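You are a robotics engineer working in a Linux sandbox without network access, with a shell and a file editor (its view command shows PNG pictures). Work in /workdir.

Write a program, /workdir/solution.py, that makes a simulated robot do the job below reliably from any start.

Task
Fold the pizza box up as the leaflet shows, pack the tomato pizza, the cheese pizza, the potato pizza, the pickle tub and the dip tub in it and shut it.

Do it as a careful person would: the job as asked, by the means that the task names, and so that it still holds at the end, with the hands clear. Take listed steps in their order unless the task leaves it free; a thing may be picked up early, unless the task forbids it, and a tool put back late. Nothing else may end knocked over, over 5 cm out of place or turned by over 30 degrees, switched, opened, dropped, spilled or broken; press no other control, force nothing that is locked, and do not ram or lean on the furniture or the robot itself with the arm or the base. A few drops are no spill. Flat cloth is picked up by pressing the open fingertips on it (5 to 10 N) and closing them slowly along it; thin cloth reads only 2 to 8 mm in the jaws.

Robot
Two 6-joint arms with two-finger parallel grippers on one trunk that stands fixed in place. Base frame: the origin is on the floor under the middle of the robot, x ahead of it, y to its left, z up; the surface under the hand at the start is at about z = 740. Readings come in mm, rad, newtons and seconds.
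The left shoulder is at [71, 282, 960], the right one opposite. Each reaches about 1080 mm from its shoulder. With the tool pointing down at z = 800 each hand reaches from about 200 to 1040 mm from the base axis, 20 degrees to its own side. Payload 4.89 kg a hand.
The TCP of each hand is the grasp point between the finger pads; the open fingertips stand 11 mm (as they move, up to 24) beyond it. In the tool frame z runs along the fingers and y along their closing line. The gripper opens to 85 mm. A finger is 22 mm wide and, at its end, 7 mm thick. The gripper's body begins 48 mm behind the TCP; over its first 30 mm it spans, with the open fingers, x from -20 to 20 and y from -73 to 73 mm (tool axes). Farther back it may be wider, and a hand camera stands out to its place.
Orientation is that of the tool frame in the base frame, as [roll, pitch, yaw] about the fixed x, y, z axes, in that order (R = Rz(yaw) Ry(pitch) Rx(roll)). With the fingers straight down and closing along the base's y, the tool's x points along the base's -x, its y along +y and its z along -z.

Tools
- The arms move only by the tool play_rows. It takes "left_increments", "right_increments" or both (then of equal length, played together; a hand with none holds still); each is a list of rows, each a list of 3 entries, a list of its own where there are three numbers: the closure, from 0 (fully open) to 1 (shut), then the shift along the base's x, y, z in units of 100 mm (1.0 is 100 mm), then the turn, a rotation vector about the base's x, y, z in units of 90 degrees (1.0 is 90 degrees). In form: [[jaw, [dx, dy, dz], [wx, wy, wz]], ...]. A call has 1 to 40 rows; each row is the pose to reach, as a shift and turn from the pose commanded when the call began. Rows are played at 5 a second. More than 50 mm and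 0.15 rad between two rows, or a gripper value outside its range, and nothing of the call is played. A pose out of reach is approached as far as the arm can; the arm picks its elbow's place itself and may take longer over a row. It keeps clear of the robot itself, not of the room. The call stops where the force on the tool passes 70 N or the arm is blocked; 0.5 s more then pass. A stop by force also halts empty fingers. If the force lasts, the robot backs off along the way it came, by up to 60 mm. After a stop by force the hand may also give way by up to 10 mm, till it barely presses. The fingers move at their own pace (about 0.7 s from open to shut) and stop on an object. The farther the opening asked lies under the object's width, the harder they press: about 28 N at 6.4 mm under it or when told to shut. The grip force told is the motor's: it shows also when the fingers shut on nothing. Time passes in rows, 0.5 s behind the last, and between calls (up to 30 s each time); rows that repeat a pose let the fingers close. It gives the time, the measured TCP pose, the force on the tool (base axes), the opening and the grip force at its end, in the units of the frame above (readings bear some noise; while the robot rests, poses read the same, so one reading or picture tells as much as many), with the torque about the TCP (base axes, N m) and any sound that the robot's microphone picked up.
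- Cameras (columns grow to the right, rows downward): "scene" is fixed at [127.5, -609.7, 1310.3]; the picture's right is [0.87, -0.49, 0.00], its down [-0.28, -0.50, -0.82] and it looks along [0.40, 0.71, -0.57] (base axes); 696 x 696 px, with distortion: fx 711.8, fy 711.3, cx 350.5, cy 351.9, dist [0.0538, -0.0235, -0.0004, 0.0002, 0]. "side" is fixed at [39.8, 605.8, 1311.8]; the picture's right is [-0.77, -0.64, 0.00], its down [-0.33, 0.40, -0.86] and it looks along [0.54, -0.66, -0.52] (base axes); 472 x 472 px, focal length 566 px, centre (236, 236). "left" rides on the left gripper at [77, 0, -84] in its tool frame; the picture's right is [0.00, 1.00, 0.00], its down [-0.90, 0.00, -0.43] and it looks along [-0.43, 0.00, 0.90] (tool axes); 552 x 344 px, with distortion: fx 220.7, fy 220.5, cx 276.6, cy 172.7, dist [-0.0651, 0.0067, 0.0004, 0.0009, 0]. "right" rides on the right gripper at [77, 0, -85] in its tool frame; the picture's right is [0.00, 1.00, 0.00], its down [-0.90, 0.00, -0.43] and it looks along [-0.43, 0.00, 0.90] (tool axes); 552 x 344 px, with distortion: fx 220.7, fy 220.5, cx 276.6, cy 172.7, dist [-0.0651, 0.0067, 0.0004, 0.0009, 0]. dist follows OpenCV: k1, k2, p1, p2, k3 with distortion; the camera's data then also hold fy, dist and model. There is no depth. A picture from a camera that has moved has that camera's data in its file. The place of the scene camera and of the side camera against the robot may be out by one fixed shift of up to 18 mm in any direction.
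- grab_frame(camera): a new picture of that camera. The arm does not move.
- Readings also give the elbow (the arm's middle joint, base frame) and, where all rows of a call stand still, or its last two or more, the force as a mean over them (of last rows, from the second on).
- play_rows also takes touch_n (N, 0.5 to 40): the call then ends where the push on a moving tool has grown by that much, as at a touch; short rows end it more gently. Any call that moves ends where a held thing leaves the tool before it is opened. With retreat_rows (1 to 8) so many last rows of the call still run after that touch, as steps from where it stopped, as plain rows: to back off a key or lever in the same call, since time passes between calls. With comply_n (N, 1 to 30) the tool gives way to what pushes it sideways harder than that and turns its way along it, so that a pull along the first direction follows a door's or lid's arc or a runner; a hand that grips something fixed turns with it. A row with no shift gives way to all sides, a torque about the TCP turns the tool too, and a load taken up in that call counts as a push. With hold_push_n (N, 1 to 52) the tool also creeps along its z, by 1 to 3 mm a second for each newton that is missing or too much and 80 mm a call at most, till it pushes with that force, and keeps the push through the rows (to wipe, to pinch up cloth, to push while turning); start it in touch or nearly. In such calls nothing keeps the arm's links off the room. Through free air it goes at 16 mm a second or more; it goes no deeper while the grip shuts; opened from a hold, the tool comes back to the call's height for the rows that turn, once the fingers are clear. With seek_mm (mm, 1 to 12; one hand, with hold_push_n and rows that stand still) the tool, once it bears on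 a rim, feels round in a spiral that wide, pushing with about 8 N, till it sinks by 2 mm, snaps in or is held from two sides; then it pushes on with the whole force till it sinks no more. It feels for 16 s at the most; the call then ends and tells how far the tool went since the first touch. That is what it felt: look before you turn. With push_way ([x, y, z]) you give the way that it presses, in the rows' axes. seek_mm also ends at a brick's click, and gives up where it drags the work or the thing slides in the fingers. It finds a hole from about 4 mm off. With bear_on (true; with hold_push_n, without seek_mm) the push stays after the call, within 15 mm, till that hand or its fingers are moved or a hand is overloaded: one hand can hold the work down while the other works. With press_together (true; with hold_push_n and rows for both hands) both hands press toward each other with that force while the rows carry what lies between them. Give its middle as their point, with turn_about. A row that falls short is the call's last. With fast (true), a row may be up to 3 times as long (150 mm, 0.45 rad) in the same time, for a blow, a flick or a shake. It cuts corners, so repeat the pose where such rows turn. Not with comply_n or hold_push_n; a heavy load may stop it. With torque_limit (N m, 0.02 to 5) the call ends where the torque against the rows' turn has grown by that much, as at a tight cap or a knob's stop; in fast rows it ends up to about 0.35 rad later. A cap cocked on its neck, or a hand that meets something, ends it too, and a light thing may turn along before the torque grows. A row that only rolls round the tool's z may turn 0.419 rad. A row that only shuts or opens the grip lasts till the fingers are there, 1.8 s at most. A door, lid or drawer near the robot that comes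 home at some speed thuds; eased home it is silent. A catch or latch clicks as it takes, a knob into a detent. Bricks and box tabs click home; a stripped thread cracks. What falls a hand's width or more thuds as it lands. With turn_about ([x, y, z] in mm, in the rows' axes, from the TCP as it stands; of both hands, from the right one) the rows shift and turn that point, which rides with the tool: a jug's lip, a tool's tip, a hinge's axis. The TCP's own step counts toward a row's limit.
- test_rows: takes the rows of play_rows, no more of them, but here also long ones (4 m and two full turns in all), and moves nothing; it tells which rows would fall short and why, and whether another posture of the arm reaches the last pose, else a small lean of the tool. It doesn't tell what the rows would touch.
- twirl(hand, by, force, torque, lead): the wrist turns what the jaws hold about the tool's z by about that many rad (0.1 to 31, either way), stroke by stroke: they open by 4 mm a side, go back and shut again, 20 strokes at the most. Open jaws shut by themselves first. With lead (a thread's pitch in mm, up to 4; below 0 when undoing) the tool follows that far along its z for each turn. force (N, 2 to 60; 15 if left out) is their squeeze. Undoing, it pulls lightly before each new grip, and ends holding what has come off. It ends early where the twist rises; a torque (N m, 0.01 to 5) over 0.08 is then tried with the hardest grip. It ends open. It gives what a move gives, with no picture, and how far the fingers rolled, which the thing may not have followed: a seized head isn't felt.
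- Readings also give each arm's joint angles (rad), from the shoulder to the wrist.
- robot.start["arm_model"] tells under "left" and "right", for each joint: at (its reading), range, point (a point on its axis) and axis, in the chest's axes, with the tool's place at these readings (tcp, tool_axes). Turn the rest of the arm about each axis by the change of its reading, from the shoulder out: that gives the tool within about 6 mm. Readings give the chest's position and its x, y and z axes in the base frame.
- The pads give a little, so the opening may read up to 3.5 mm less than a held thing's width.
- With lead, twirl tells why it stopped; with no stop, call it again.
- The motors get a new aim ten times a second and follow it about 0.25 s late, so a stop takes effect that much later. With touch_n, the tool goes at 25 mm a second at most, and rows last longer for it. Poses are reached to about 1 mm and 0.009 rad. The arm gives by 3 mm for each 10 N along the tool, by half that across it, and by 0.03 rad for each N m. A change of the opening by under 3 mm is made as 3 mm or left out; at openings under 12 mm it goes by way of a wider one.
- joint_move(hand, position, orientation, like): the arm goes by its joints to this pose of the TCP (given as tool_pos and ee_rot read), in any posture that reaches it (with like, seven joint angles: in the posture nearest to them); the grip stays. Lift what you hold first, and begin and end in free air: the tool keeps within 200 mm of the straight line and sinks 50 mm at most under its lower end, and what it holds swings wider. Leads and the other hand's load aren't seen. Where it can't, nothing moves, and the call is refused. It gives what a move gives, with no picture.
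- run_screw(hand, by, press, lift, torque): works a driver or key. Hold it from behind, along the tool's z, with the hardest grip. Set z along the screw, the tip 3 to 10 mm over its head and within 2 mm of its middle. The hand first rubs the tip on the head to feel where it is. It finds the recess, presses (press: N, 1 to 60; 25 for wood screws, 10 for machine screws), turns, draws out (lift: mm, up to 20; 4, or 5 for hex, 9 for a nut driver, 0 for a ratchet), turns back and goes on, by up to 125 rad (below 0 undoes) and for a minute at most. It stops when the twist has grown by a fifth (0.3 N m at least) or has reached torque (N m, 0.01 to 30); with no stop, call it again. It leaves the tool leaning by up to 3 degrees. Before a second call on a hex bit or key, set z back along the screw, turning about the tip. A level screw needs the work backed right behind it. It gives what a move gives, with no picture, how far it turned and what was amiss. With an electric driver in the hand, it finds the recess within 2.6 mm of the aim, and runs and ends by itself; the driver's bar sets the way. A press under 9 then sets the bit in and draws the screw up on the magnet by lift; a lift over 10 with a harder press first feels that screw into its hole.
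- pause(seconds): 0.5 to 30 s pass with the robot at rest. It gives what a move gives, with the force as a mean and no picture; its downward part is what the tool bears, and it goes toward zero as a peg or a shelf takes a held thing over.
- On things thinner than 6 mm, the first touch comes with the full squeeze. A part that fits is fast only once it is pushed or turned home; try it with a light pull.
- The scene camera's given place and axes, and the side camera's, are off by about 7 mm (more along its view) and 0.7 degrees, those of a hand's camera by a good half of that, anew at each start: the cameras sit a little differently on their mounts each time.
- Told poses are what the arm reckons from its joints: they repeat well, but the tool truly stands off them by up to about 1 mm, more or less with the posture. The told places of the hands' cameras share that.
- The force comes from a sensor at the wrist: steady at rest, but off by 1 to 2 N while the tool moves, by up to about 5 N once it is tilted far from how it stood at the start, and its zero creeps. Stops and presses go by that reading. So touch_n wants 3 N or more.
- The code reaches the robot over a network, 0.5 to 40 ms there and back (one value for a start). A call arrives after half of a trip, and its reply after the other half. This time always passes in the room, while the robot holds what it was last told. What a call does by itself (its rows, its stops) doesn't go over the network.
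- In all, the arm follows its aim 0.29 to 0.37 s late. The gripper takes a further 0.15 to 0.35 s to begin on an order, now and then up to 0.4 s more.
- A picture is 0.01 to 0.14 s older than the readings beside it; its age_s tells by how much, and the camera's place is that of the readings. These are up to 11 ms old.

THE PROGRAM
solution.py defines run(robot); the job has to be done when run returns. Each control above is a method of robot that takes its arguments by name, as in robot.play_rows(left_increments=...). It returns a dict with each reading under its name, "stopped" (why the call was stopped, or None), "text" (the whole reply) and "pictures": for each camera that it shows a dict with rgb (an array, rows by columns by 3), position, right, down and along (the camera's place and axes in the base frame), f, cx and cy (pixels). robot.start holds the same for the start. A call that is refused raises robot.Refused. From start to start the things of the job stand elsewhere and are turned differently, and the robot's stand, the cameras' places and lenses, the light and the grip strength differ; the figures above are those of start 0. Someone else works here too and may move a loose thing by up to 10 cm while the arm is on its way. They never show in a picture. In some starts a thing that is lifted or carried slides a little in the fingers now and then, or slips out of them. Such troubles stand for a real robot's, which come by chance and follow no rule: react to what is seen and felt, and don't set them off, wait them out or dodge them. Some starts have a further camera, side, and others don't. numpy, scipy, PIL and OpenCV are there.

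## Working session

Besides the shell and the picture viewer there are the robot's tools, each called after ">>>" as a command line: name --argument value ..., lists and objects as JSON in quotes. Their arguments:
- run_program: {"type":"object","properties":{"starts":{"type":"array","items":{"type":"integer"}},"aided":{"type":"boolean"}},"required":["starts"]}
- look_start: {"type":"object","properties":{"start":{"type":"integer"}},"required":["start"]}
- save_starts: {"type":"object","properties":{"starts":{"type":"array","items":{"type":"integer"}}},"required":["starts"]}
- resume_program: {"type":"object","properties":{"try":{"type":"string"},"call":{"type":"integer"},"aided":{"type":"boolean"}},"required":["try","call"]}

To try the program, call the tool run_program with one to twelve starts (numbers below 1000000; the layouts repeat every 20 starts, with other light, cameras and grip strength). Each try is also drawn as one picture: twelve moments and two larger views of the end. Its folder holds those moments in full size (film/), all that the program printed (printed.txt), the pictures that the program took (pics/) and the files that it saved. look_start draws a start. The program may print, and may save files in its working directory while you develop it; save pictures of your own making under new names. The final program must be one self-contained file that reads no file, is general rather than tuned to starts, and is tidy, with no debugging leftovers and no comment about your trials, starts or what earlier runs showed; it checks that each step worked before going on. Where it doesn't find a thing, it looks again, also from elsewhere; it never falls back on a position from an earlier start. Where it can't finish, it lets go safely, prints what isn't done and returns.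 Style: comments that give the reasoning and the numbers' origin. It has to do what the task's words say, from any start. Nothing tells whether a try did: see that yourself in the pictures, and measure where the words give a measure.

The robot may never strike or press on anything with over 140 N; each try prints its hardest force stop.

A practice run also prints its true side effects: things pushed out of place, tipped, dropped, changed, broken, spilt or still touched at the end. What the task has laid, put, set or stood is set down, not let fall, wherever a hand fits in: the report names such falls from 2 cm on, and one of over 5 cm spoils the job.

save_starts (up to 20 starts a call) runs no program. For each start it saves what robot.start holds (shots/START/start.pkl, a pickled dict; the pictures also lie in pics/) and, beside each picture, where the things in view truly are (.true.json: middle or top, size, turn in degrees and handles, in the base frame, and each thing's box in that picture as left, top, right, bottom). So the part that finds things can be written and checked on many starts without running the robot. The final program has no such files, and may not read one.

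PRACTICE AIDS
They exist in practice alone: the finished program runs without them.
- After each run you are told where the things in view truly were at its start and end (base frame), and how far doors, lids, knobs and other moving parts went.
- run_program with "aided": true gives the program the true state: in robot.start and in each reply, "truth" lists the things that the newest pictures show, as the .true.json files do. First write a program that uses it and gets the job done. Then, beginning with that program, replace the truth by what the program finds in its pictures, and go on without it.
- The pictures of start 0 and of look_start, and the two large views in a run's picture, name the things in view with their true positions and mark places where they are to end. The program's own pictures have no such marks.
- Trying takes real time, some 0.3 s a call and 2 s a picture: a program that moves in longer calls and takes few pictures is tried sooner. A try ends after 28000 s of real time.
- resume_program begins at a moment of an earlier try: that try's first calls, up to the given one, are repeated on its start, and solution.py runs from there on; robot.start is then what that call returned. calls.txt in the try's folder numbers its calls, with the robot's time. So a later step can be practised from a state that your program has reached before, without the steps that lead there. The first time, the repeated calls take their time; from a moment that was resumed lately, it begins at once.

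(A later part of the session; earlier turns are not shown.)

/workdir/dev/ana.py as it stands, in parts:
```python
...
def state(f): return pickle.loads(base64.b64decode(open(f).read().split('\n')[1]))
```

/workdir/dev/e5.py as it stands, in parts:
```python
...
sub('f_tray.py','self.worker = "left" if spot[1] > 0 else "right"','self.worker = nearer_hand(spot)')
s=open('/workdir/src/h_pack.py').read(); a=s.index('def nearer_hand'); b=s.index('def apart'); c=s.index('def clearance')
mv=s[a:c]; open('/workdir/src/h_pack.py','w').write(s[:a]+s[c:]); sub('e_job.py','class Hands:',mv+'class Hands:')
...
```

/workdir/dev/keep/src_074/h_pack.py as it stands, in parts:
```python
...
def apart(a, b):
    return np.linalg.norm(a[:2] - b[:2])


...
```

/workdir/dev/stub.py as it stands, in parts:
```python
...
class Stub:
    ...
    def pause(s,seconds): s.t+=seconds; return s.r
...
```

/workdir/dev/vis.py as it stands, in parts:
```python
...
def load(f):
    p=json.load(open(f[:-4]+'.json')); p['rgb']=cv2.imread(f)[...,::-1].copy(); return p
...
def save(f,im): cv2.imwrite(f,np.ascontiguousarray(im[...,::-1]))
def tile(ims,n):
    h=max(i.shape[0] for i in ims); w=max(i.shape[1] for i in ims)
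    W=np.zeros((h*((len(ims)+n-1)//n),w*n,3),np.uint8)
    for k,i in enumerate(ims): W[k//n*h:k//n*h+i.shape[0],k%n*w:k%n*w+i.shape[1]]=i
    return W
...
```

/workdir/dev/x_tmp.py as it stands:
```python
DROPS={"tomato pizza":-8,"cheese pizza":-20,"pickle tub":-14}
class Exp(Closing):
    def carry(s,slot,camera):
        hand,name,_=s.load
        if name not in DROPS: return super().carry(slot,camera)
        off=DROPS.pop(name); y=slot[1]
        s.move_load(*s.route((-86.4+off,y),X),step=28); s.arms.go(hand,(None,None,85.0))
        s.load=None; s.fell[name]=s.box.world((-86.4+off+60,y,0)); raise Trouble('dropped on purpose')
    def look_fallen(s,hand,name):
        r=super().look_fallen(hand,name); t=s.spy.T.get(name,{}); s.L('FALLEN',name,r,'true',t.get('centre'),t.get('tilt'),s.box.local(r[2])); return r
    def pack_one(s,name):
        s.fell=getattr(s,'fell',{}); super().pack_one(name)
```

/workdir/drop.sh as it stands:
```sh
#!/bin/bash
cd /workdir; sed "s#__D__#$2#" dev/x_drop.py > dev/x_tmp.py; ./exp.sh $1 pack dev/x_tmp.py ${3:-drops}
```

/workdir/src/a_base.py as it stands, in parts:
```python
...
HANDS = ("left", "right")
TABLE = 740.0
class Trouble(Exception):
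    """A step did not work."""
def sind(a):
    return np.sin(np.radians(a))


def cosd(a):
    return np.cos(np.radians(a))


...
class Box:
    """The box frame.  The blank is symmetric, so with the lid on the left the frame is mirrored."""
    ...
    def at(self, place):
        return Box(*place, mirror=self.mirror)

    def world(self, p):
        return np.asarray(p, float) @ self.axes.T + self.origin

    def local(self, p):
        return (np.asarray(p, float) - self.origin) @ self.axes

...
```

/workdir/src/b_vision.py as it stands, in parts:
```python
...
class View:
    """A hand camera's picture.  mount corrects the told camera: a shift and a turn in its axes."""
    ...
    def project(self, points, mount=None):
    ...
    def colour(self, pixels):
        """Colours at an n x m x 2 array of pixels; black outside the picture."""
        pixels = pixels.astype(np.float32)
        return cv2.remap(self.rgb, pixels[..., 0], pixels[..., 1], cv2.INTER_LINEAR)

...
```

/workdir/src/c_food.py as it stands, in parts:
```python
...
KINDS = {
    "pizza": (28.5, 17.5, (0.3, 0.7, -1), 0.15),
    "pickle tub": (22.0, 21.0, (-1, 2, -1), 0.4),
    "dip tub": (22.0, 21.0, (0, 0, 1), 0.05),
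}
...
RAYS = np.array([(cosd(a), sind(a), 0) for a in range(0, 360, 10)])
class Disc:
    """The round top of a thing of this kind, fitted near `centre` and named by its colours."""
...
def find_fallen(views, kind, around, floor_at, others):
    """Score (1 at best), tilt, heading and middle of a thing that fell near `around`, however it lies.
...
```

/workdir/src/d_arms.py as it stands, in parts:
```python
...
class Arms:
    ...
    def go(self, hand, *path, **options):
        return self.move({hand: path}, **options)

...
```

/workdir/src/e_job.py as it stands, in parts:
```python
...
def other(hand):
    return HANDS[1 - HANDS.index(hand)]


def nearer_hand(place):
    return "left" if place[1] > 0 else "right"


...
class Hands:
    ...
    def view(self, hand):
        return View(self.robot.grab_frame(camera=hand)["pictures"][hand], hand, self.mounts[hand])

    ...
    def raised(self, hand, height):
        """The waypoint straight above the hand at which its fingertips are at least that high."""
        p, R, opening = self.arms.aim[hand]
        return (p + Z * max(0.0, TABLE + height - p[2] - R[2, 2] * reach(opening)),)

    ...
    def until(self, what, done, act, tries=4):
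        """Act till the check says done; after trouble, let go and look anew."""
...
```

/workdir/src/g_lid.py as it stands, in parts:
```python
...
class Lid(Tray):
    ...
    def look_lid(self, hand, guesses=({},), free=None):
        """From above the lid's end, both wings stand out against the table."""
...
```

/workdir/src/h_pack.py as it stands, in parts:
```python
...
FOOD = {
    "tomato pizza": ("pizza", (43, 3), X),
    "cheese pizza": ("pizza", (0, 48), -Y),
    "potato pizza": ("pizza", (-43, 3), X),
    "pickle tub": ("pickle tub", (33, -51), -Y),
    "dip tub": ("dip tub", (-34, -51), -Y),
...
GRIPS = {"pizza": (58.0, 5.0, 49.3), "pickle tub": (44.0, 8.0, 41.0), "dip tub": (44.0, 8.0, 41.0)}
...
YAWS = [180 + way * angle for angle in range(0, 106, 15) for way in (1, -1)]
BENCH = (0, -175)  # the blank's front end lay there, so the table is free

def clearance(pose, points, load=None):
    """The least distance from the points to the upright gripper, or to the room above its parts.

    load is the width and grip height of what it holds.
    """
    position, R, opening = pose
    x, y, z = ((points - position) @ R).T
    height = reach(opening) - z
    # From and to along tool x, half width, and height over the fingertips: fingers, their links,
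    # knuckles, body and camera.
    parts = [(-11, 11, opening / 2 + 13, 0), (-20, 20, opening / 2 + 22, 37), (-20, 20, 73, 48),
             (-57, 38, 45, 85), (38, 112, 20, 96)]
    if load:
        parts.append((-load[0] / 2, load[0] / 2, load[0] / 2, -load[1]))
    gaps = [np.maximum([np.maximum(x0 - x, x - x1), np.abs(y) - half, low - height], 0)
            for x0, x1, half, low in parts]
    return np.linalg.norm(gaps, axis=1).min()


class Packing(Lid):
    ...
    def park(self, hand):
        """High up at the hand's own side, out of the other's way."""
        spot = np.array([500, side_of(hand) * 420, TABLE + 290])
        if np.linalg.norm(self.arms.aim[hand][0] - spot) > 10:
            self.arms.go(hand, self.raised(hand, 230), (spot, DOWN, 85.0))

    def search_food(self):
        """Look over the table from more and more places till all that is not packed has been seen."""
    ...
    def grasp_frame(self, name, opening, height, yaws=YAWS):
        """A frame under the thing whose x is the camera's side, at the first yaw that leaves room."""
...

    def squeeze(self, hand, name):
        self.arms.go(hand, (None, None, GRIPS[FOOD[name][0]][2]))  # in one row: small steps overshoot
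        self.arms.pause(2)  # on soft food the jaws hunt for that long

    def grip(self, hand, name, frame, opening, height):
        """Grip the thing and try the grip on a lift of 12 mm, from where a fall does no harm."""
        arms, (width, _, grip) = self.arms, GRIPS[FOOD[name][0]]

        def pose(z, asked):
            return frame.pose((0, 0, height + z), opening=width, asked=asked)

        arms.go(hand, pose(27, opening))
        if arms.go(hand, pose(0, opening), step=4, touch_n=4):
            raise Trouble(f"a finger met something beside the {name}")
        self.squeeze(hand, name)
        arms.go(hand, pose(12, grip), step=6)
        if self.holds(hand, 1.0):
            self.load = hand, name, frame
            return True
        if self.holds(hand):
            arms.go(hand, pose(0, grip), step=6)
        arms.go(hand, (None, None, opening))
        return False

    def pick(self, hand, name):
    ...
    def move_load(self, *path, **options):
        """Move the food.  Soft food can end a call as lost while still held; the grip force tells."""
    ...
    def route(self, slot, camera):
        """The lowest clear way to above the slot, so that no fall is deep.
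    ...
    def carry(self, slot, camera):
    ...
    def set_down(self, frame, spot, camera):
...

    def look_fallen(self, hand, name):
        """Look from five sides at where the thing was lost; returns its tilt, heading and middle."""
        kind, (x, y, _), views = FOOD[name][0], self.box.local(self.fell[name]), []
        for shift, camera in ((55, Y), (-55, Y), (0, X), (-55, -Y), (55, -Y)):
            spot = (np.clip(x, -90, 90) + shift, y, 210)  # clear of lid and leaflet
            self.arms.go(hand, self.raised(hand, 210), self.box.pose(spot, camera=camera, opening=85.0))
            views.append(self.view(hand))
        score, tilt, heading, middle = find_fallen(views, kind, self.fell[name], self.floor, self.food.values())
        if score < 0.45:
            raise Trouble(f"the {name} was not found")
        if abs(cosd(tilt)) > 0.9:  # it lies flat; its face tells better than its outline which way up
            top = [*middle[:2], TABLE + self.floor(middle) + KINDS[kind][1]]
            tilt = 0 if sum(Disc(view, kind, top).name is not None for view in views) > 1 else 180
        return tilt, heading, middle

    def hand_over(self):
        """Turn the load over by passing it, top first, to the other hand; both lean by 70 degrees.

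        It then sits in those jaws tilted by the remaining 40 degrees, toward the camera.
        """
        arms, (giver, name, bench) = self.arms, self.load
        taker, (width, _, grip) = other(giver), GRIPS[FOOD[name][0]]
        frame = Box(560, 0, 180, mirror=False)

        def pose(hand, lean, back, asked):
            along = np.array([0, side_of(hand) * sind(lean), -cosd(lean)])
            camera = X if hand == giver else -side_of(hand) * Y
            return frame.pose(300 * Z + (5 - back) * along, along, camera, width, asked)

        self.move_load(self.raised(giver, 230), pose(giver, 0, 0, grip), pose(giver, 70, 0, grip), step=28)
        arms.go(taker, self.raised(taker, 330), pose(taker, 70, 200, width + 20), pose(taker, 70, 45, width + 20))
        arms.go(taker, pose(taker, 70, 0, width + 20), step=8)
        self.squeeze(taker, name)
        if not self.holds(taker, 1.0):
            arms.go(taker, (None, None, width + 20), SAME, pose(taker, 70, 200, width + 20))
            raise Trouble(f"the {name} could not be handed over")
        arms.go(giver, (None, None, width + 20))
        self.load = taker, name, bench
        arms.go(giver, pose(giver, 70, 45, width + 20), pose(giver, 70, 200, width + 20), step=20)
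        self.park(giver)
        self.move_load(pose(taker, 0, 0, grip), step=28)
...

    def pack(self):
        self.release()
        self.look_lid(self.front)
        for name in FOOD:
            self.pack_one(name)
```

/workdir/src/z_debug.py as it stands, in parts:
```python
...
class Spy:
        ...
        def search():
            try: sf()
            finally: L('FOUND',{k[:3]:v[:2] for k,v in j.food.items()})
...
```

View /workdir/runs/076_start86/film.png

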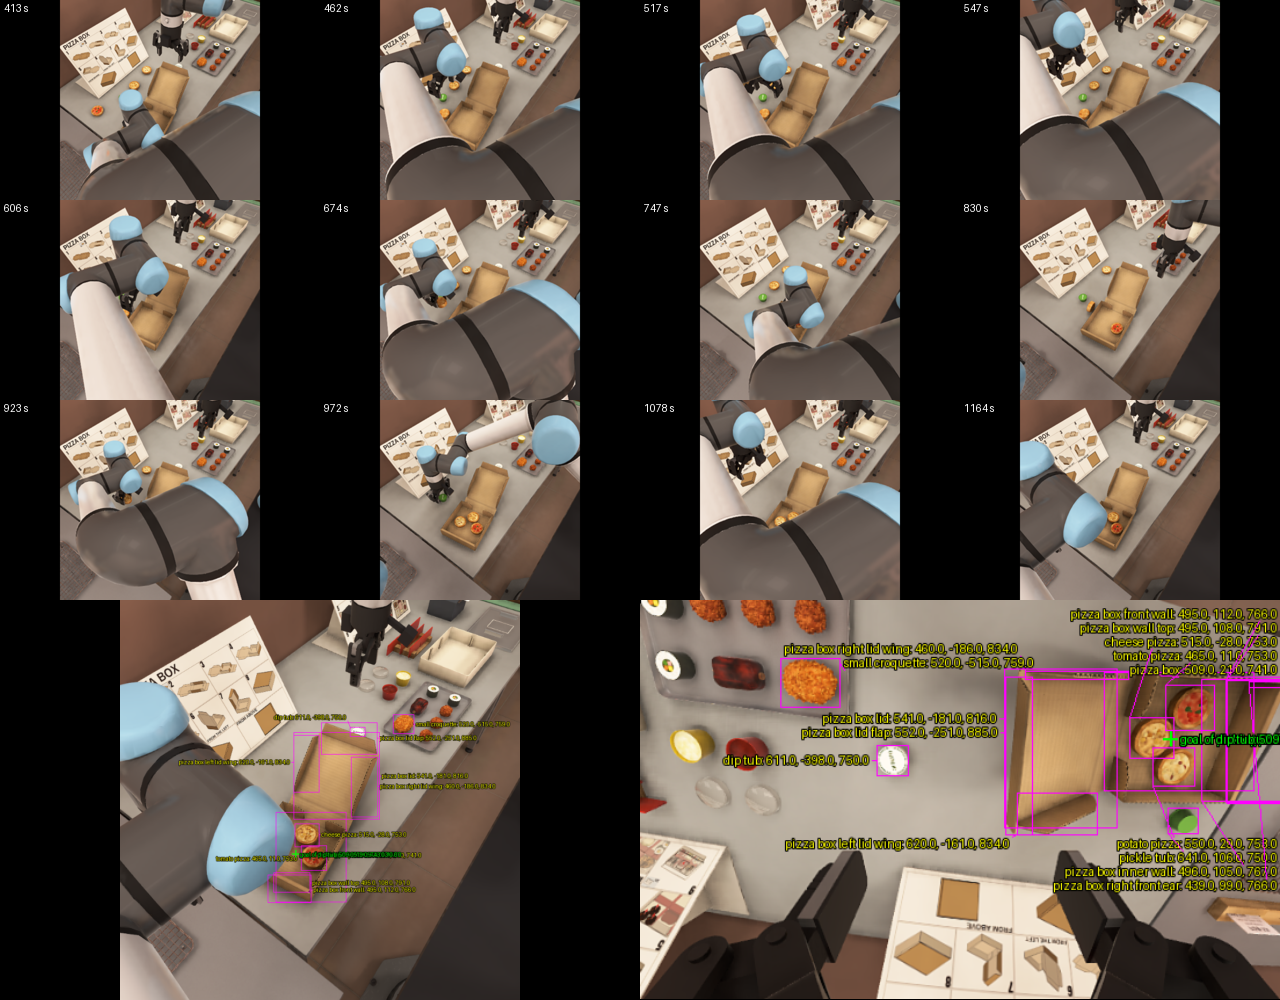

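```bash
cd /workdir; ls runs/076_start86/pics | head -80 | tr '\n' ' '; cat dev/ana.py exp.sh; cat runs/076_start86/pics/$(ls runs/076_start86/pics | grep json | head -1) | head -c 600
```

```text
249_left.json 249_left.png 251_left.json 251_left.png 252_right.json 252_right.png 254_left.json 254_left.png 255_right.json 255_right.png 260_left.json 260_left.png 262_left.json 262_left.png 280_left.json 280_left.png 282_left.json 282_left.png 283_right.json 283_right.png 285_left.json 285_left.png 286_right.json 286_right.png 288_left.json 288_left.png 289_right.json 289_right.png 292_left.json 292_left.png 293_right.json 293_right.png 295_left.json 295_left.png 296_right.json 296_right.png 299_left.json 299_left.png 301_left.json 301_left.png 303_left.json 303_left.png 306_left.json 306_left.png 308_left.json 308_left.png 311_left.json 311_left.png 319_left.json 319_left.png 321_left.json 321_left.png 322_right.json 322_right.png 325_left.json 325_left.png 326_right.json 326_right.png 328_left.json 328_left.png 329_right.json 329_right.png 331_left.json 331_left.png 332_right.json 332_right.png 334_left.json 334_left.png 335_right.json 335_right.png 339_left.json 339_left.png 341_left.json 341_left.png 343_left.json 343_left.png 345_left.json 345_left.png 347_left.json 347_left.png """helpers: load the program's library + a run's pictures"""
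import sys,json,glob,pickle,base64,re
exec(''.join(open(f).read() for f in sorted(glob.glob('/workdir/src/[a-y]_*.py'))))
exec(open('/workdir/dev/vis.py').read())
np.set_printoptions(precision=2,suppress=True,linewidth=200)
def state(f): return pickle.loads(base64.b64decode(open(f).read().split('\n')[1]))
#!/bin/bash
# usage: exp.sh RUNDIR STATE FILE step,step  -> experiment class Exp from FILE
cd /workdir; f=runs/$1/state_$2.txt
echo -e "FINE.update(${5:-dict()})
def run(robot): harness(robot,Exp,'$4'.split(','),'$(sed -n 2p $f)')" > dev/r_resume.py
./build.sh src/z_debug.py $3 dev/r_resume.py; echo call $(sed -n 1p $f)
{"position": [433.3, 50.4, 1085.1], "right": [-0.156, 0.9877, 0.0056], "down": [0.8924, 0.1385, 0.4295], "along": [0.4235, 0.072, -0.903], "f": 220.7, "cx": 276.6, "cy": 172.7, "fy": 220.5, "dist": [-0.0651, 0.0067, 0.0004, 0.0009, 0], "model": "radial", "age_s": 0.025}
```

```bash
cd /workdir; cat src/i_close.py; cat dev/t_name.py
```

```text
# ------------------------------------------------------------------ leaflet step 8: shutting it

BACK_WALL = LID_HINGE - BACK_HINGE


def lid_end(slope):
    """The flap's crease.  The back wall turns first; once it is upright, the lid goes on alone."""
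    return (BACK_PIVOT + BACK_WALL * slope_axes(min(slope, 90))[0]
            + (FLAP_HINGE - LID_HINGE) * slope_axes(slope)[0])


class Closing(Packing):
    def swing_lid(self):
        """Push the lid over till it is 28 degrees short of shut; the wings are then inside."""
        hand, arms = self.lid, self.arms

        def behind(slope, off=0.0):
            lean = np.interp(slope, [36, 70, 125, 150], [35, 20, 20, 30])
            return self.ramp(lid_end(slope) + off * Y, Y, slope, lean, np.interp(slope, [70, 90], [30, 61]), Y)

        # A lid that has sprung open again leans forward on a back wall that leans backward.
        start = min(self.folds["back"] + self.folds["lid"] - 4, 100)
        entry = behind(start, 28 + 0.8 * max(self.folds["lid"] - 5, 0))
        arms.go(hand, self.raised(hand, 260), (entry[0] + 130 * Z, entry[1], 0.0))
        arms.go(hand, (entry[0] + 40 * Z,), entry, *map(behind, np.linspace(start, 120, int((120 - start) / 6))),
                step=30)
        # From here on the lid presses the box down more than along, and the other hand must give way.
        self.release()
        arms.go(self.front, self.box.pose((0, -170, 80)), self.box.pose((0, -200, 150), camera=-Y), step=30)
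        arms.go(hand, *map(behind, np.linspace(120, 152, 7)[1:]))

    def at_back(self, y, z):
        return self.box.pose((0, y + FINGER, z), camera=Y)

    def tuck_flap(self):
        """Steer the flap in behind the front wall, while the other hand keeps the box from sliding."""
        hand, stop, arms = self.front, self.lid, self.arms

        def on_flap(gape, bend, lean, off=0.0):
            along, normal = slope_axes(180 - gape + bend)
            up, ahead = slope_axes(90 + lean)
            return self.box.pose(lid_end(180 - gape) + 19 * along - (CARD / 2 + off) * normal + FINGER * ahead,
                                 -up, -Y)

        arms.go(hand, on_flap(28, 55, 15, 30), on_flap(28, 55, 15, 8), on_flap(27, 63, 15), step=20)
        arms.go(stop, (arms.aim[stop][0] + self.box.axes @ [0, 20, 15],), self.at_back(120, 90),
                self.at_back(120, 25), step=30)
        arms.go(stop, self.at_back(BACK_HINGE + CARD / 2, 25), step=6)
        arms.go(hand, *[on_flap(*step) for step in (
            (25.5, 72, 14), (24, 81, 12), (22, 90, 10), (20, 98, 8), (18, 104, 7), (17, 108, 6))], step=8)
        arms.go(hand, *[on_flap(gape, 92 + gape, 6) for gape in (14, 11, 8.5)], step=5)
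        here = arms.aim[hand][0]
        arms.go(hand, (here + self.box.axes @ [0, -10, 0],), (here + self.box.axes @ [0, -25, 5],), step=5)
        arms.go(hand, (here + self.box.axes @ [0, -25, 45],), step=25)
        arms.go(stop, self.at_back(110, 25), self.at_back(120, 130), step=15)

    def press_lid(self, height):
        """Push the lid down between the walls till it is level; the flap's friction then holds it."""
        def on_top(z):
            return self.box.pose((0, -62, z), camera=-Y)

        self.arms.go(self.front, self.raised(self.front, height + 20), on_top(height + 20), on_top(height), step=25)
        self.arms.go(self.front, on_top(50.5), *[SAME] * 15, step=6)
        self.arms.go(self.front, on_top(60), on_top(130), step=25)

    def gape(self):
        return 180 - self.folds["back"] - self.folds["lid"]

    def look_shut(self):
        """Look at the box from both ends, which also takes the hands clear of it."""
        shapes = [{"back": back, "lid": lid, "flap": flap}
                  for back, lid, flap in ((88, 92, 88), (86, 85, 95), (70, 60, 60), (55, 41, 60), (35, 2, 55))]
        for height in (250, 320):
            self.arms.move({hand: [self.raised(hand, 230), self.box.pose(
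                (0, self.end(hand) * 190, height), camera=self.end(hand) * Y, opening=85.0)] for hand in HANDS})
            try:
                return self.see([self.view(hand) for hand in HANDS], shapes, {"back": 6, "lid": 8, "flap": 8})
            except Trouble:
                continue
        raise Trouble("the box was not recognised")

    def shut(self):
        tried = False

        def done():
            if tried:
                self.look_shut()
            return self.gape() < 6  # up to 4 degrees, the lid's edge stays within the tray's outline

        def act(_):
            nonlocal tried
            tried = True
            # The flap is 40 mm long: at a gape under 13 degrees it is in, and only needs a press.
            if self.gape() < 13:
                self.withdraw(self.lid, 250)
                return self.press_lid(100)
            self.withdraw(self.lid, 280)
            self.clamp(30)
            self.swivel(self.roomy_place(350))
            self.swing_lid()
            self.tuck_flap()
            self.press_lid(80)

        self.until("shut the lid", done, act)
exec(open('/workdir/dev/ana.py').read())
import time
for R in sys.argv[1:]:
    R='runs/'+R; d=state(R+'/state_pack.txt'); fs=sorted(glob.glob(R+'/pics/*.png'))
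    j=Packing.__new__(Packing); j.food={}; j.packed=[]
    views=[];seen=[]; t=time.time()
    for f in fs:
        p=load(f); h=f.split('_')[-1][:-4]
        if h not in HANDS or abs(p['position'][2]-(TABLE+290+84))>5 or '/000' in f: continue
        if any(np.linalg.norm(v.told-p['position'])<5 for v in views): break
        v=View(p,h,d['mounts'][h]); views.append(v); seen+=[x for k in KINDS for x in find_food(v,k,(p['position'][0]+127,0),500)]
        if len(views)%2==0:
            fd=j.name_food(views,seen)
            if len(fd)==5: break
    T={t['name']:np.array(t['centre']) for f in glob.glob('shots/%d/pics/*.true.json'%(int(R.split('start')[1])))+glob.glob('shots/%d/*.true.json'%(int(R.split('start')[1]))) for t in (lambda a:a['things'] if isinstance(a,dict) else a)(json.load(open(f))) if 'centre' in t}
    pal={n[:3]:np.round([x.pallor for x in seen if x.name=='pale pizza' and apart(x.centre,fd[n])<10],2) for n in fd if n[:3] in('che','pot')}
    print(R,len(views),'%.1fs'%(time.time()-t),{n[:3]:round(apart(fd[n],T[n]),1) if n in T else '?' for n in fd},pal)
```

```bash
cd /workdir; grep -n "^ *45[0-3]\b" runs/076_start86/calls.txt | cut -c1-400; sed -n '176,184p' runs/076_start86/log.txt | cut -c1-330; cat dev/vis.py | head -40; python - <<'E'
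exec(open('/workdir/dev/ana.py').read())
d=state('runs/072_start86/state_pack.txt')
ims=[]
for c,rng in (((645,40,760),range(325,340)),((641,106,760),range(534,610))):
  for f in sorted(glob.glob('runs/076_start86/pics/*.png')):
    n=f.split('/')[-1][:3]
    p=load(f); h=f.split('_')[-1][:-4]
    if h not in HANDS: continue
    print(n,end=' ')
  break
E
```

```text
450:450 865.4 s play_rows
451:451 866.9 s play_rows
452:452 869.3 s play_rows
453:453 871.7 s play_rows
449 863   move_load r [  -1.2 -174.3   43.1] F[-1.   1.9  0.3] w48.1/3.9  
450 865   move_load r [  -1.3 -175.5   18.8] F[-0.5  2.  -0.1] w48.3/3.1  touch
451 867   set_right r [   3.9 -174.8   25.8] F[-0.7  1.5  0.1] w78.3/0.1  
452 869   set_right r [   0.4 -174.1  199.7] F[ 1.3  0.2 -0.9] w83.7/0.1  
453 872   look l [ -40.5 -250.2  267.6] F[ -9.2 -30.    5.6] w80.7/0.0  ! left hand out of reach, approached as far as the arm can: row 5 (row 5: the arm would meet the other arm; short by 27.0 mm and 0.017 rad)
454 873   let_go r [   2.5 -166.4  241.5] F[10.8 19.4 -7.4] w83.2/0.0  
455 874   let_go r [   2.2 -166.7  242.1] F[10.8 19.5 -7.1] w83.7/0.0  
456 877   withdraw r [ -0.2 327.1 295. ] F[ 1.1 -0.1 -0.8] w83.2/0.1  
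457 878   let_go l [ -37.8 -243.4  312.1] F[ 0.8  0.4 -0.1] w85.3/0.0  
import numpy as np, cv2, pickle, json, glob
def project(pic,P):
    P=np.asarray(P,float)-np.asarray(pic['position'])
    z=P@np.asarray(pic['along']); x=P@np.asarray(pic['right'])/z; y=P@np.asarray(pic['down'])/z
    if 'dist' in pic:
        k1,k2,p1,p2,k3=pic['dist']; r=x*x+y*y; g=1+r*(k1+r*(k2+r*k3))
        x,y=x*g+2*p1*x*y+p2*(r+2*x*x),y*g+p1*(r+2*y*y)+2*p2*x*y
    u=np.stack([pic['cx']+pic['f']*x,pic['cy']+pic.get('fy',pic['f'])*y],-1)
    u[z<=1]=-1e4
    return u
def ortho(pic,x0=230,x1=930,y0=-500,y1=550,res=2.5,z=742):
    xs=np.arange(x1,x0,-res); ys=np.arange(y1,y0,-res)
    G=np.stack(np.broadcast_arrays(xs[:,None],ys[None,:],float(z)),-1)
    u=project(pic,G).astype(np.float32)
    return cv2.remap(pic['rgb'],u[...,0],u[...,1],cv2.INTER_LINEAR)
def load(f):
    p=json.load(open(f[:-4]+'.json')); p['rgb']=cv2.imread(f)[...,::-1].copy(); return p
def start(s): return pickle.load(open(f'/workdir/shots/{s}/start.pkl','rb'))
def save(f,im): cv2.imwrite(f,np.ascontiguousarray(im[...,::-1]))
def tile(ims,n):
    h=max(i.shape[0] for i in ims); w=max(i.shape[1] for i in ims)
    W=np.zeros((h*((len(ims)+n-1)//n),w*n,3),np.uint8)
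    for k,i in enumerate(ims): W[k//n*h:k//n*h+i.shape[0],k%n*w:k%n*w+i.shape[1]]=i
    return W
def sheet(files,n,out='/workdir/pics/v.png',scale=1,crop=None):
    ims=[cv2.imread(f)[...,::-1] for f in files]
    if crop: ims=[i[crop[1]:crop[3],crop[0]:crop[2]] for i in ims]
    save(out,tile([cv2.resize(i,None,fx=scale,fy=scale,interpolation=cv2.INTER_CUBIC if scale>1 else cv2.INTER_AREA) for i in ims],n))
249 251 252 254 255 260 262 280 282 283 285 286 288 289 292 293 295 296 299 301 303 306 308 311 319 321 322 325 326 328 329 331 332 334 335 339 341 343 345 347 350 359 361 362 364 365 367 368 370 371 374 375 378 380 382 384 386 415 417 418 420 421 425 427 436 440 444 446 465 467 468 470 471 473 474 476 477 479 480 484 486 488 490 492 514 516 517 519 520 522 523 527 529 539 543 547 549 558 564 567 569 587 589 590 592 593 597 606 608 609 611 612 616 618 626 628 629 631 632 637 639 647 649 650 652 653 657 665 667 668 671 672 676 
```

```bash
cd /workdir; python - <<'E'
exec(open('/workdir/dev/ana.py').read())
d=state('runs/072_start86/state_pack.txt')
ims=[]
def crop(v,c):
    x,y=np.int32(v.project(np.array(c,float))); 
    if not(0<x<552 and 0<y<344): return None
    im=np.pad(v.rgb.astype(np.uint8),((50,50),(50,50),(0,0)))[y+20:y+80,x+20:x+80]; return cv2.resize(im,(120,120),interpolation=cv2.INTER_CUBIC)
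for cs,ns in ((((645,40,760),(728,-128,760),(718,-27,760)),(299,301,303,306,308,311,339,341,343,345)),(((641,106,760),(550,29,760),(465,11,760)),(606,608,611,616,618,626,628,631,637,639))):
 for c in cs:
  for n in ns:
    f=glob.glob('runs/076_start86/pics/%d_*.png'%n)[0]; h=f.split('_')[-1][:-4]
    im=crop(View(load(f),h,d['mounts'][h]),c); ims.append(im if im is not None else np.zeros((120,120,3),np.uint8))
save('pics/v.png',tile(ims,10))
E
```

```text
(no output)
```

View /workdir/pics/v.png

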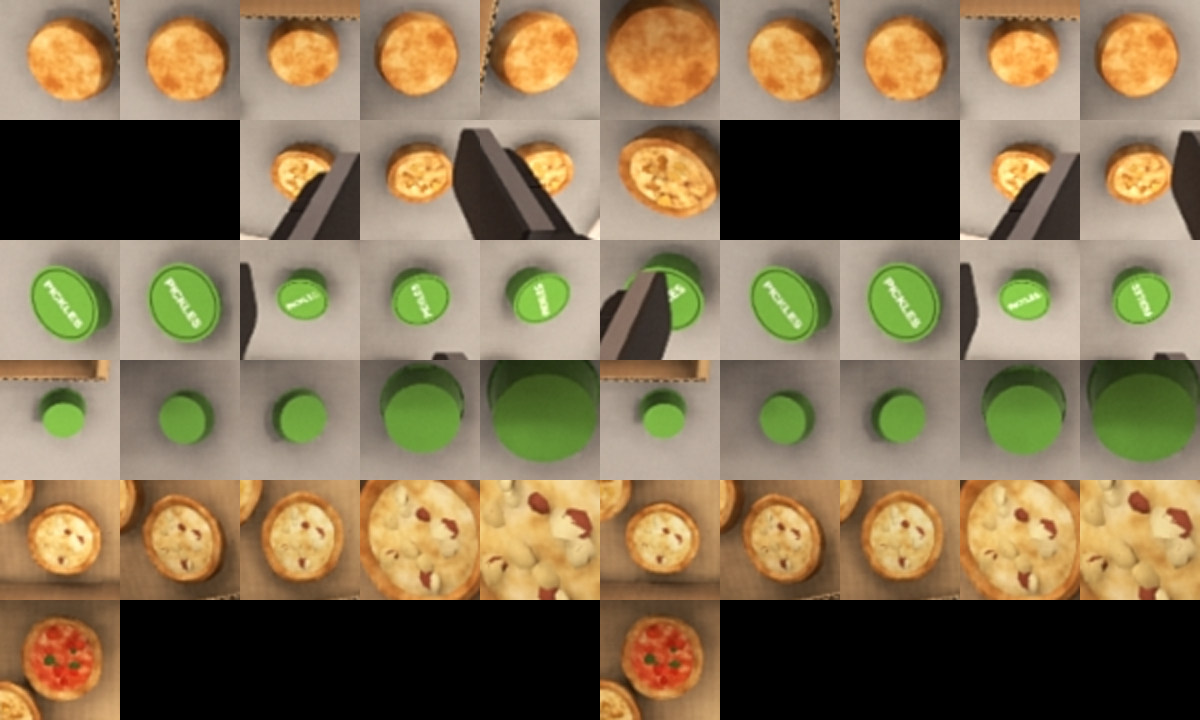

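```bash
cd /workdir; cat > dev/t_face.py <<'E'
exec(open('/workdir/dev/ana.py').read())
def feat(v,kind,c):
    r=KINDS[kind][0]; px=v.project(np.array(c,float)+RAYS[:,None]*np.reshape(r*np.sqrt(np.linspace(.02,.6,12)),(-1,1)))
    rgb=v.colour(px)
    if rgb.max(-1).min()<0.5*v.black: return None
    L=np.log(rgb+6).reshape(-1,3); red=L[:,0]-L[:,1]; yel=L[:,1]-L[:,2]
    sp=lambda a:np.subtract(*np.percentile(a,[95,5]))
    return np.array([np.median(red),np.median(yel)-v.cast,sp(red),sp(yel),sp(L[:,1]),sp(L[:,2])])
out={}
def add(k,f):
    if f is not None: out.setdefault(k,[]).append(f)
for R in sorted(glob.glob('runs/07[124]_start*')):
    try: d=state(R+'/state_end.txt')
    except: continue
    box=Box(*d['box'][0]); txt=open(R+'/log.txt').read()
    m=re.search(r'FOUND (.*)',txt); F=eval(m.group(1).replace('array','list'))
    vs=[]
    for f in sorted(glob.glob(R+'/pics/*.png')):
        h=f.split('_')[-1][:-4]; p=json.load(open(f[:-4]+'.json'))
        if h in HANDS and abs(p['position'][2]-(TABLE+290+84))<25 and int(f.split('/')[-1][:3])>200 and len(vs)<4: vs.append(View(load(f),h,d['mounts'][h]))
    for n in FOOD:
        if n[:3] in F:
            fs=[]
            for v in vs:
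                D=Disc(v,FOOD[n][0],[*F[n[:3]],TABLE+KINDS[FOOD[n][0]][1]])
                if D.name: fs.append(feat(v,FOOD[n][0],D.centre))
            fs=[f for f in fs if f is not None]
            if fs: add(n,np.median(fs,0))
d=state('runs/072_start86/state_pack.txt')
for k,kind,c,ns in (('B pizza','pizza',(645,40,760),(299,301,303,306,308,339,341,343,345)),('B pickle','pickle tub',(641,106,760),(606,608,611,626,628,631))):
  for n in ns:
    f=glob.glob('runs/076_start86/pics/%d_*.png'%n)[0]; h=f.split('_')[-1][:-4]; add(k,feat(View(load(f),h,d['mounts'][h]),kind,c))
for k,v in out.items(): print(k,len(v),'\n min',np.min(v,0),'\n max',np.max(v,0))
E
python dev/t_face.py
```

```text
tomato pizza 13 
 min [0.65 0.5  0.49 0.2  0.58 0.7 ] 
 max [0.84 0.61 0.69 0.59 1.37 1.22]
potato pizza 28 
 min [0.   0.11 0.07 0.21 0.09 0.36] 
 max [0.25 0.43 0.27 0.38 0.49 0.72]
dip tub 26 
 min [-0.   -0.07  0.    0.05  0.01  0.07] 
 max [0.07 0.02 0.06 0.13 0.38 0.5 ]
cheese pizza 22 
 min [0.02 0.16 0.11 0.23 0.2  0.46] 
 max [0.31 0.57 0.29 0.73 1.76 1.75]
pickle tub 17 
 min [-0.37  0.64  0.15  0.37  0.23  0.55] 
 max [-0.28  0.85  0.24  0.55  0.31  0.8 ]
B pizza 9 
 min [0.33 0.61 0.24 0.3  0.33 0.64] 
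 max [0.36 0.64 0.28 0.39 0.35 0.7 ]
B pickle 6 
 min [-0.36  0.82  0.12  0.26  0.07  0.28] 
 max [-0.35  0.85  0.21  0.47  0.15  0.42]
```

```bash
cd /workdir; cat dev/ed.py; python - <<'E'
import re
f='src/h_pack.py'; s=open(f).read()
a=s.index('    def look_fallen(self'); b=s.index('    def pack(self):')
new='''    def look_fallen(self, hand, name):
        """Look from five sides at where the thing was lost; returns its tilt, heading and middle."""
        (x, y, _), views = self.box.local(self.fell[name]), []
        for shift, camera in ((55, Y), (-55, Y), (0, X), (-55, -Y), (55, -Y)):
            spot = (np.clip(x, -90, 90) + shift, y, 210)  # clear of lid and leaflet
            self.arms.go(hand, self.raised(hand, 210), self.box.pose(spot, camera=camera, opening=85.0))
            views.append(self.view(hand))
        score, *pose = find_fallen(views, FOOD[name][0], self.fell[name], self.floor, self.food.values())
        if score < 0.4:
            raise Trouble(f"the {name} was not found")
        return pose

    def face_up(self, hand, name):
        """From afar the bottom of a thing that lies flat can pass for its top; from close by it cannot."""
        frame = self.grasp_frame(name, 66.0, 45)
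        self.arms.go(hand, self.raised(hand, 210), *[frame.pose((0, 0, z), opening=66.0) for z in (210, 45)])
        return self.spot(self.view(hand), name) is not None

    def tip_onto(self, bench, hand, name, frame, height, take, leave):
        """Grip the thing with the fingers leaning by `take`; put it down with them leaning by `leave`."""
        width, _, grip = GRIPS[FOOD[name][0]]
        opening = width + 12
        self.arms.go(hand, self.raised(hand, 80), frame.pose((0, 0, 80), leaning(take), opening=opening))
        if not self.grip(hand, name, frame, opening, height, take):
            raise Trouble(f"the {name} could not be gripped")
        self.load, self.fell[name] = (hand, name, bench), bench.origin
        high = 50 if take else 110  # from elsewhere it has to clear the walls
        self.move_load(self.raised(hand, high), bench.pose((0, 0, high), leaning(take), X, width, grip),
                       bench.pose((0, 0, 45), leaning(leave), X, width, grip), step=28)
        self.move_load(bench.pose((0, 0, 3), leaning(leave), X, width, grip), step=4, touch_n=4)
        self.arms.go(hand, (None, None, opening + 8))
        self.load = None
        self.arms.go(hand, self.raised(hand, 80), bench.pose((0, 0, 110), opening=85.0), step=25)

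    def set_right(self, name):
        """A thing that fell on a wall's edge may lie tipped or upside down.  Right it before the box."""
        bench = Box(*self.box.world((*BENCH, 0))[:2], 180, mirror=False)
        width = GRIPS[FOOD[name][0]][0]
        for _ in range(5):
            self.fell[name] = self.food.get(name, self.fell[name])
            hand = nearer_hand(self.fell[name])
            self.park(other(hand))
            if name in self.food and self.face_up(hand, name):
                return
            self.food.pop(name, None)
            tilt, heading, self.food[name] = self.look_fallen(hand, name)
            flat, height = abs(cosd(tilt)) > 0.9, self.food[name][2] - TABLE - 7
            if flat and self.face_up(hand, name):
                return
            if flat and apart(self.food[name], bench.origin) < 30:
                # Onto its side, and on from there.  Leaning by 50 degrees one way or 40 the other,
                # the gripper's body or its camera is still 25 mm over the table.
                self.tip_onto(bench, hand, name, bench.at([*self.food[name][:2] - (6, 0), 180]), 11, 50, -40)
                self.tip_onto(bench, hand, name, bench, width / 2 - 5, 50, -30)
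            else:
                # Held across its level diameter, it is leant toward the nearer face and tips onto that.
                yaws = YAWS if flat else [180 + (heading + 90) % 180 - 90]
                frame = self.grasp_frame(name, width + 12, height, yaws)
                lean = 0 if flat else 35 * np.sign(sind(2 * tilt) * cosd(heading - frame.place[2]))
                self.arms.go(hand, self.raised(hand, 210), frame.pose((0, 0, 210), opening=width + 12))
                self.tip_onto(bench, hand, name, frame, height, 0, lean)
            del self.food[name]
        raise Trouble(f"the {name} could not be set upright")

    def pack_one(self, name):
        _, slot, camera = FOOD[name]

        def placed():
            return apart(self.box.local(self.food[name]), np.array(slot)) < 6

        def act(attempt):
            if attempt:
                self.park(self.lid)
                self.look_lid(self.front)
            if attempt or name not in self.food:
                self.search_food()
            if name in self.fell:
                self.set_right(name)
                del self.fell[name]
            if name not in self.food:
                raise Trouble(f"the {name} was not found")
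            if not placed():
                hand = nearer_hand(self.food[name])
                self.park(other(hand))
                self.pick(hand, name)
                self.carry(slot, camera)
                self.set_down(self.box, slot, camera)
                disc = self.spot(self.view(hand), name)
                if disc is None:
                    self.fell[name] = self.food[name]
                    raise Trouble(f"the {name} is not seen in its place")
                self.food[name] = disc.centre
            if placed():
                self.packed.append(name)

        self.until(f"pack the {name}", lambda: name in self.packed, act, tries=6)

'''
s=s[:a]+new+s[b:]
s=s.replace('''    def squeeze(self, hand, name):
        self.arms.go(hand, (None, None, GRIPS[FOOD[name][0]][2]))  # in one row: small steps overshoot
        self.arms.pause(2)  # on soft food the jaws hunt for that long

    def grip(self, hand, name, frame, opening, height):''','''    def grip(self, hand, name, frame, opening, height, lean=0):''')
s=s.replace('''            return frame.pose((0, 0, height + z), opening=width, asked=asked)

        arms.go(hand, pose(27, opening))''','''            return frame.pose((0, 0, height + z), leaning(lean), X, width, asked)

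        arms.go(hand, pose(27, opening))''')
s=s.replace('''        self.squeeze(hand, name)
''','''        arms.go(hand, (None, None, grip))  # in one row: small steps overshoot
        arms.pause(2)  # on soft food the jaws hunt for that long
''')
s=s.replace('''def clearance(pose''','''def leaning(angle):
    """The way of fingers that point down and by that angle toward x."""
    return np.array([sind(angle), 0, -cosd(angle)])


def clearance(pose''')
open(f,'w').write(s)
E
grep -n "def look_lid" -A22 src/g_lid.py
```

```text
def sub(f,a,b):
    f='/workdir/src/'+f if '/' not in f else f
    s=open(f).read(); assert s.count(a)==1,(f,a,s.count(a)); open(f,'w').write(s.replace(a,b))
def between(f,a,z,b):
    """replace from a up to (not including) z"""
    f='/workdir/src/'+f if '/' not in f else f
    s=open(f).read(); assert s.count(a)==1,(f,a,s.count(a)); i=s.index(a); k=s.index(z,i+1) if z else len(s); open(f,'w').write(s[:i]+b+s[k:])
22:    def look_lid(self, hand, guesses=({},), free=None):
23-        """From above the lid's end, both wings stand out against the table."""
24-        bent = {name: 8 for name in [*WINGS, "flap"] if self.folds.get(name)}
25-        free = {"back": 10, "lid": 3, **bent, **(free or {})}
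26-        if hand == self.front:
27-            return self.look(hand, [(-10, -40, 250), (20, -90, 300)], guesses, free)
28-        loose = (4, 1, 0.3) if self.clamped else (20, 20, 8)
29-        return self.look(hand, [(0, 205, 270), (0, 150, 320)], guesses, free, camera=Y, loose=loose)
30-
31-    def check_jaws(self, hand, thickness, what):
32-        """The opening may read up to 3.5 mm short, so one card can only be told from too much."""
33-        if not -4 < self.arms.opening(hand) - thickness < 5:
34-            raise Trouble(f"the jaws do not hold {what}")
35-
36-    def clamp(self, height=20):
37-        """Grip the front wall.  The jaws also pull the box straight, to where it is thought to be."""
38-        if self.clamped:
39-            return
40-        hand, arms = self.front, self.arms
41-        if self.holder != self.lid:
42-            self.release()
43-            self.look_lid(hand)
44-
```

```bash
cd /workdir; cat > dev/x_drop.py <<'E'
DROPS=__D__
class Exp(Closing):
    def carry(s,slot,camera):
        hand,name,_=s.load
        if name not in DROPS: return super().carry(slot,camera)
        off=DROPS.pop(name); y=slot[1]
        s.move_load(*s.route((-86.4+off,y),X),step=28); s.arms.go(hand,(None,None,85.0))
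        s.load=None; s.fell[name]=s.box.world((-86.4+off+30,y,0)); raise Trouble('dropped on purpose')
    def look_fallen(s,hand,name):
        g=globals(); ff=g['find_fallen']; sc=[]
        def f(views,*a):
            r=ff(views,*a); sc.append(r[0]); pickle.dump((name,s.spy.T.get(name),[v.__dict__ for v in views],s.fell[name],dict(s.food),s.box.place,s.box.mirror),open('fall_%d.pkl'%s.spy.n,'wb')); return r
        g['find_fallen']=f
        try: r=super().look_fallen(hand,name); t=s.spy.T.get(name,{}); s.L('FALLEN',name,'%.2f'%sc[0],r[0],r[1],s.box.local(r[2]),'true',t and s.box.local(t.get('centre')),t.get('tilt')); return r
        except Trouble: s.L('FALLEN none',sc,s.spy.T.get(name)); raise
        finally: g['find_fallen']=ff
    def pack_one(s,name):
        s.fell=getattr(s,'fell',{}); super().pack_one(name)
E
./drop.sh 072_start86 '{"tomato pizza":-8,"cheese pizza":-20,"pickle tub":-14,"dip tub":-3}' pack
```

```text
1927 solution.py
call 207
```

>>> resume_program --try "072_start86" --call 207 --aided true

```text
start 86: the program ran to its end; ended at 1389 s after 554 calls; force stops 0; side effects: dip tub was let fall 3 cm into its place; picture: runs/077_start86/film.png
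truly, at the start (base frame, mm): pizza box middle [509.0, 21.0, 741.0], turned -170.0 degrees; tomato pizza middle [765.0, 108.0, 750.0], turned 124.0 degrees; pizza box inside top [510.0, 20.0, 743.0], turned -170.0 degrees; cheese pizza middle [728.0, -128.0, 750.0], turned 83.0 degrees; potato pizza middle [749.0, -264.0, 750.0], turned 123.0 degrees; pickle tub middle [718.0, -27.0, 750.0], turned 129.0 degrees; dip tub middle [611.0, -398.0, 750.0], turned 17.0 degrees; pizza box left front ear middle [599.0, 156.0, 741.0], turned to -0.0 degrees (shut 90.0, open 0.0); pizza box wall top middle [485.0, 163.0, 741.0], turned to -0.0 degrees (shut 90.0, open 0.0); pizza box front wall middle [490.0, 136.0, 741.0], turned to -0.0 degrees (shut 90.0, open 0.0); pizza box inner wall middle [480.0, 190.0, 741.0], turned to 0.0 degrees (shut 90.0, open 0.0); pizza box left side middle [619.0, 40.0, 741.0], turned to 0.0 degrees (shut 90.0, open 0.0); pizza box lid flap middle [565.0, -308.0, 741.0], turned to 0.0 degrees (shut 90.0, open 0.0); pizza box right lid wing middle [448.0, -223.0, 741.0], turned to 0.0 degrees (shut 90.0, open 0.0); pizza box lid middle [548.0, -203.0, 741.0], turned to 0.0 degrees (shut 90.0, open 0.0); small croquette middle [520.0, -515.0, 759.0], turned -90.0 degrees
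truly, at the end (base frame, mm): pizza box middle [508.0, 20.0, 741.0], turned -171.0 degrees; tomato pizza middle [465.0, 11.0, 753.0], turned 130.0 degrees; pizza box inside top [508.0, 18.0, 743.0], turned -171.0 degrees; cheese pizza middle [514.0, -27.0, 753.0], turned -113.0 degrees; potato pizza middle [548.0, 25.0, 753.0], turned 133.0 degrees; pickle tub middle [465.0, 63.0, 753.0], turned 16.0 degrees; dip tub middle [586.0, 86.0, 801.0], turned 27.0 degrees; pizza box lid flap middle [551.0, -252.0, 886.0], turned to 56.1 degrees (shut 90.0, open 0.0); pizza box lid middle [540.0, -182.0, 817.0], turned to 2.7 degrees (shut 90.0, open 0.0); pizza box left lid wing middle [618.0, -161.0, 834.0], turned to 94.5 degrees (shut 90.0, open 0.0); pizza box right lid wing middle [459.0, -186.0, 834.0], turned to 93.7 degrees (shut 90.0, open 0.0); pizza box wall top middle [494.0, 107.0, 791.0], turned to 87.4 degrees (shut 90.0, open 0.0); pizza box front wall middle [493.0, 111.0, 766.0], turned to 89.4 degrees (shut 90.0, open 0.0); pizza box inner wall middle [494.0, 104.0, 767.0], turned to 91.7 degrees (shut 90.0, open 0.0); pizza box right front ear middle [437.0, 98.0, 766.0], turned to 89.6 degrees (shut 90.0, open 0.0); small croquette middle [520.0, -515.0, 759.0], turned -90.0 degrees
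truly, parts that move: pizza box left front ear turns from 90 (shut) to 0 (open) degrees: -0 at the start, -0 to 89.6 on the way, 89.6 at the end; pizza box wall top turns from 90 (shut) to 0 (open) degrees: -0 at the start, -0 to 88.3 on the way, 87.4 at the end; pizza box front wall turns from 90 (shut) to 0 (open) degrees: -0 at the start, -0 to 89.8 on the way, 89.4 at the end; pizza box inner wall turns from 90 (shut) to 0 (open) degrees: 0 at the start, 0 to 92.2 on the way, 91.7 at the end; pizza box left side turns from 90 (shut) to 0 (open) degrees: 0 at the start, 0 to 90.1 on the way, 90.1 at the end; pizza box lid flap turns from 90 (shut) to 0 (open) degrees: 0 at the start, 0 to 56.1 on the way, 56.1 at the end; pizza box right lid wing turns from 90 (shut) to 0 (open) degrees: 0 at the start, 0 to 93.7 on the way, 93.7 at the end; pizza box lid turns from 90 (shut) to 0 (open) degrees: 0 at the start, 0 to 2.8 on the way, 2.7 at the end
While trying to pack the tomato pizza: dropped on purpose.
While trying to pack the cheese pizza: dropped on purpose.
While trying to pack the pickle tub: dropped on purpose.
While trying to pack the dip tub: dropped on purpose.
While trying to pack the dip tub: there is no room for the fingers round the dip tub.
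While trying to pack the dip tub: there is no room for the fingers round the dip tub.
While trying to pack the dip tub: there is no room for the fingers round the dip tub.
While trying to pack the dip tub: there is no room for the fingers round the dip tub.
While trying to pack the dip tub: there is no room for the fingers round the dip tub.
FAILED in pack could not pack the dip tub
```

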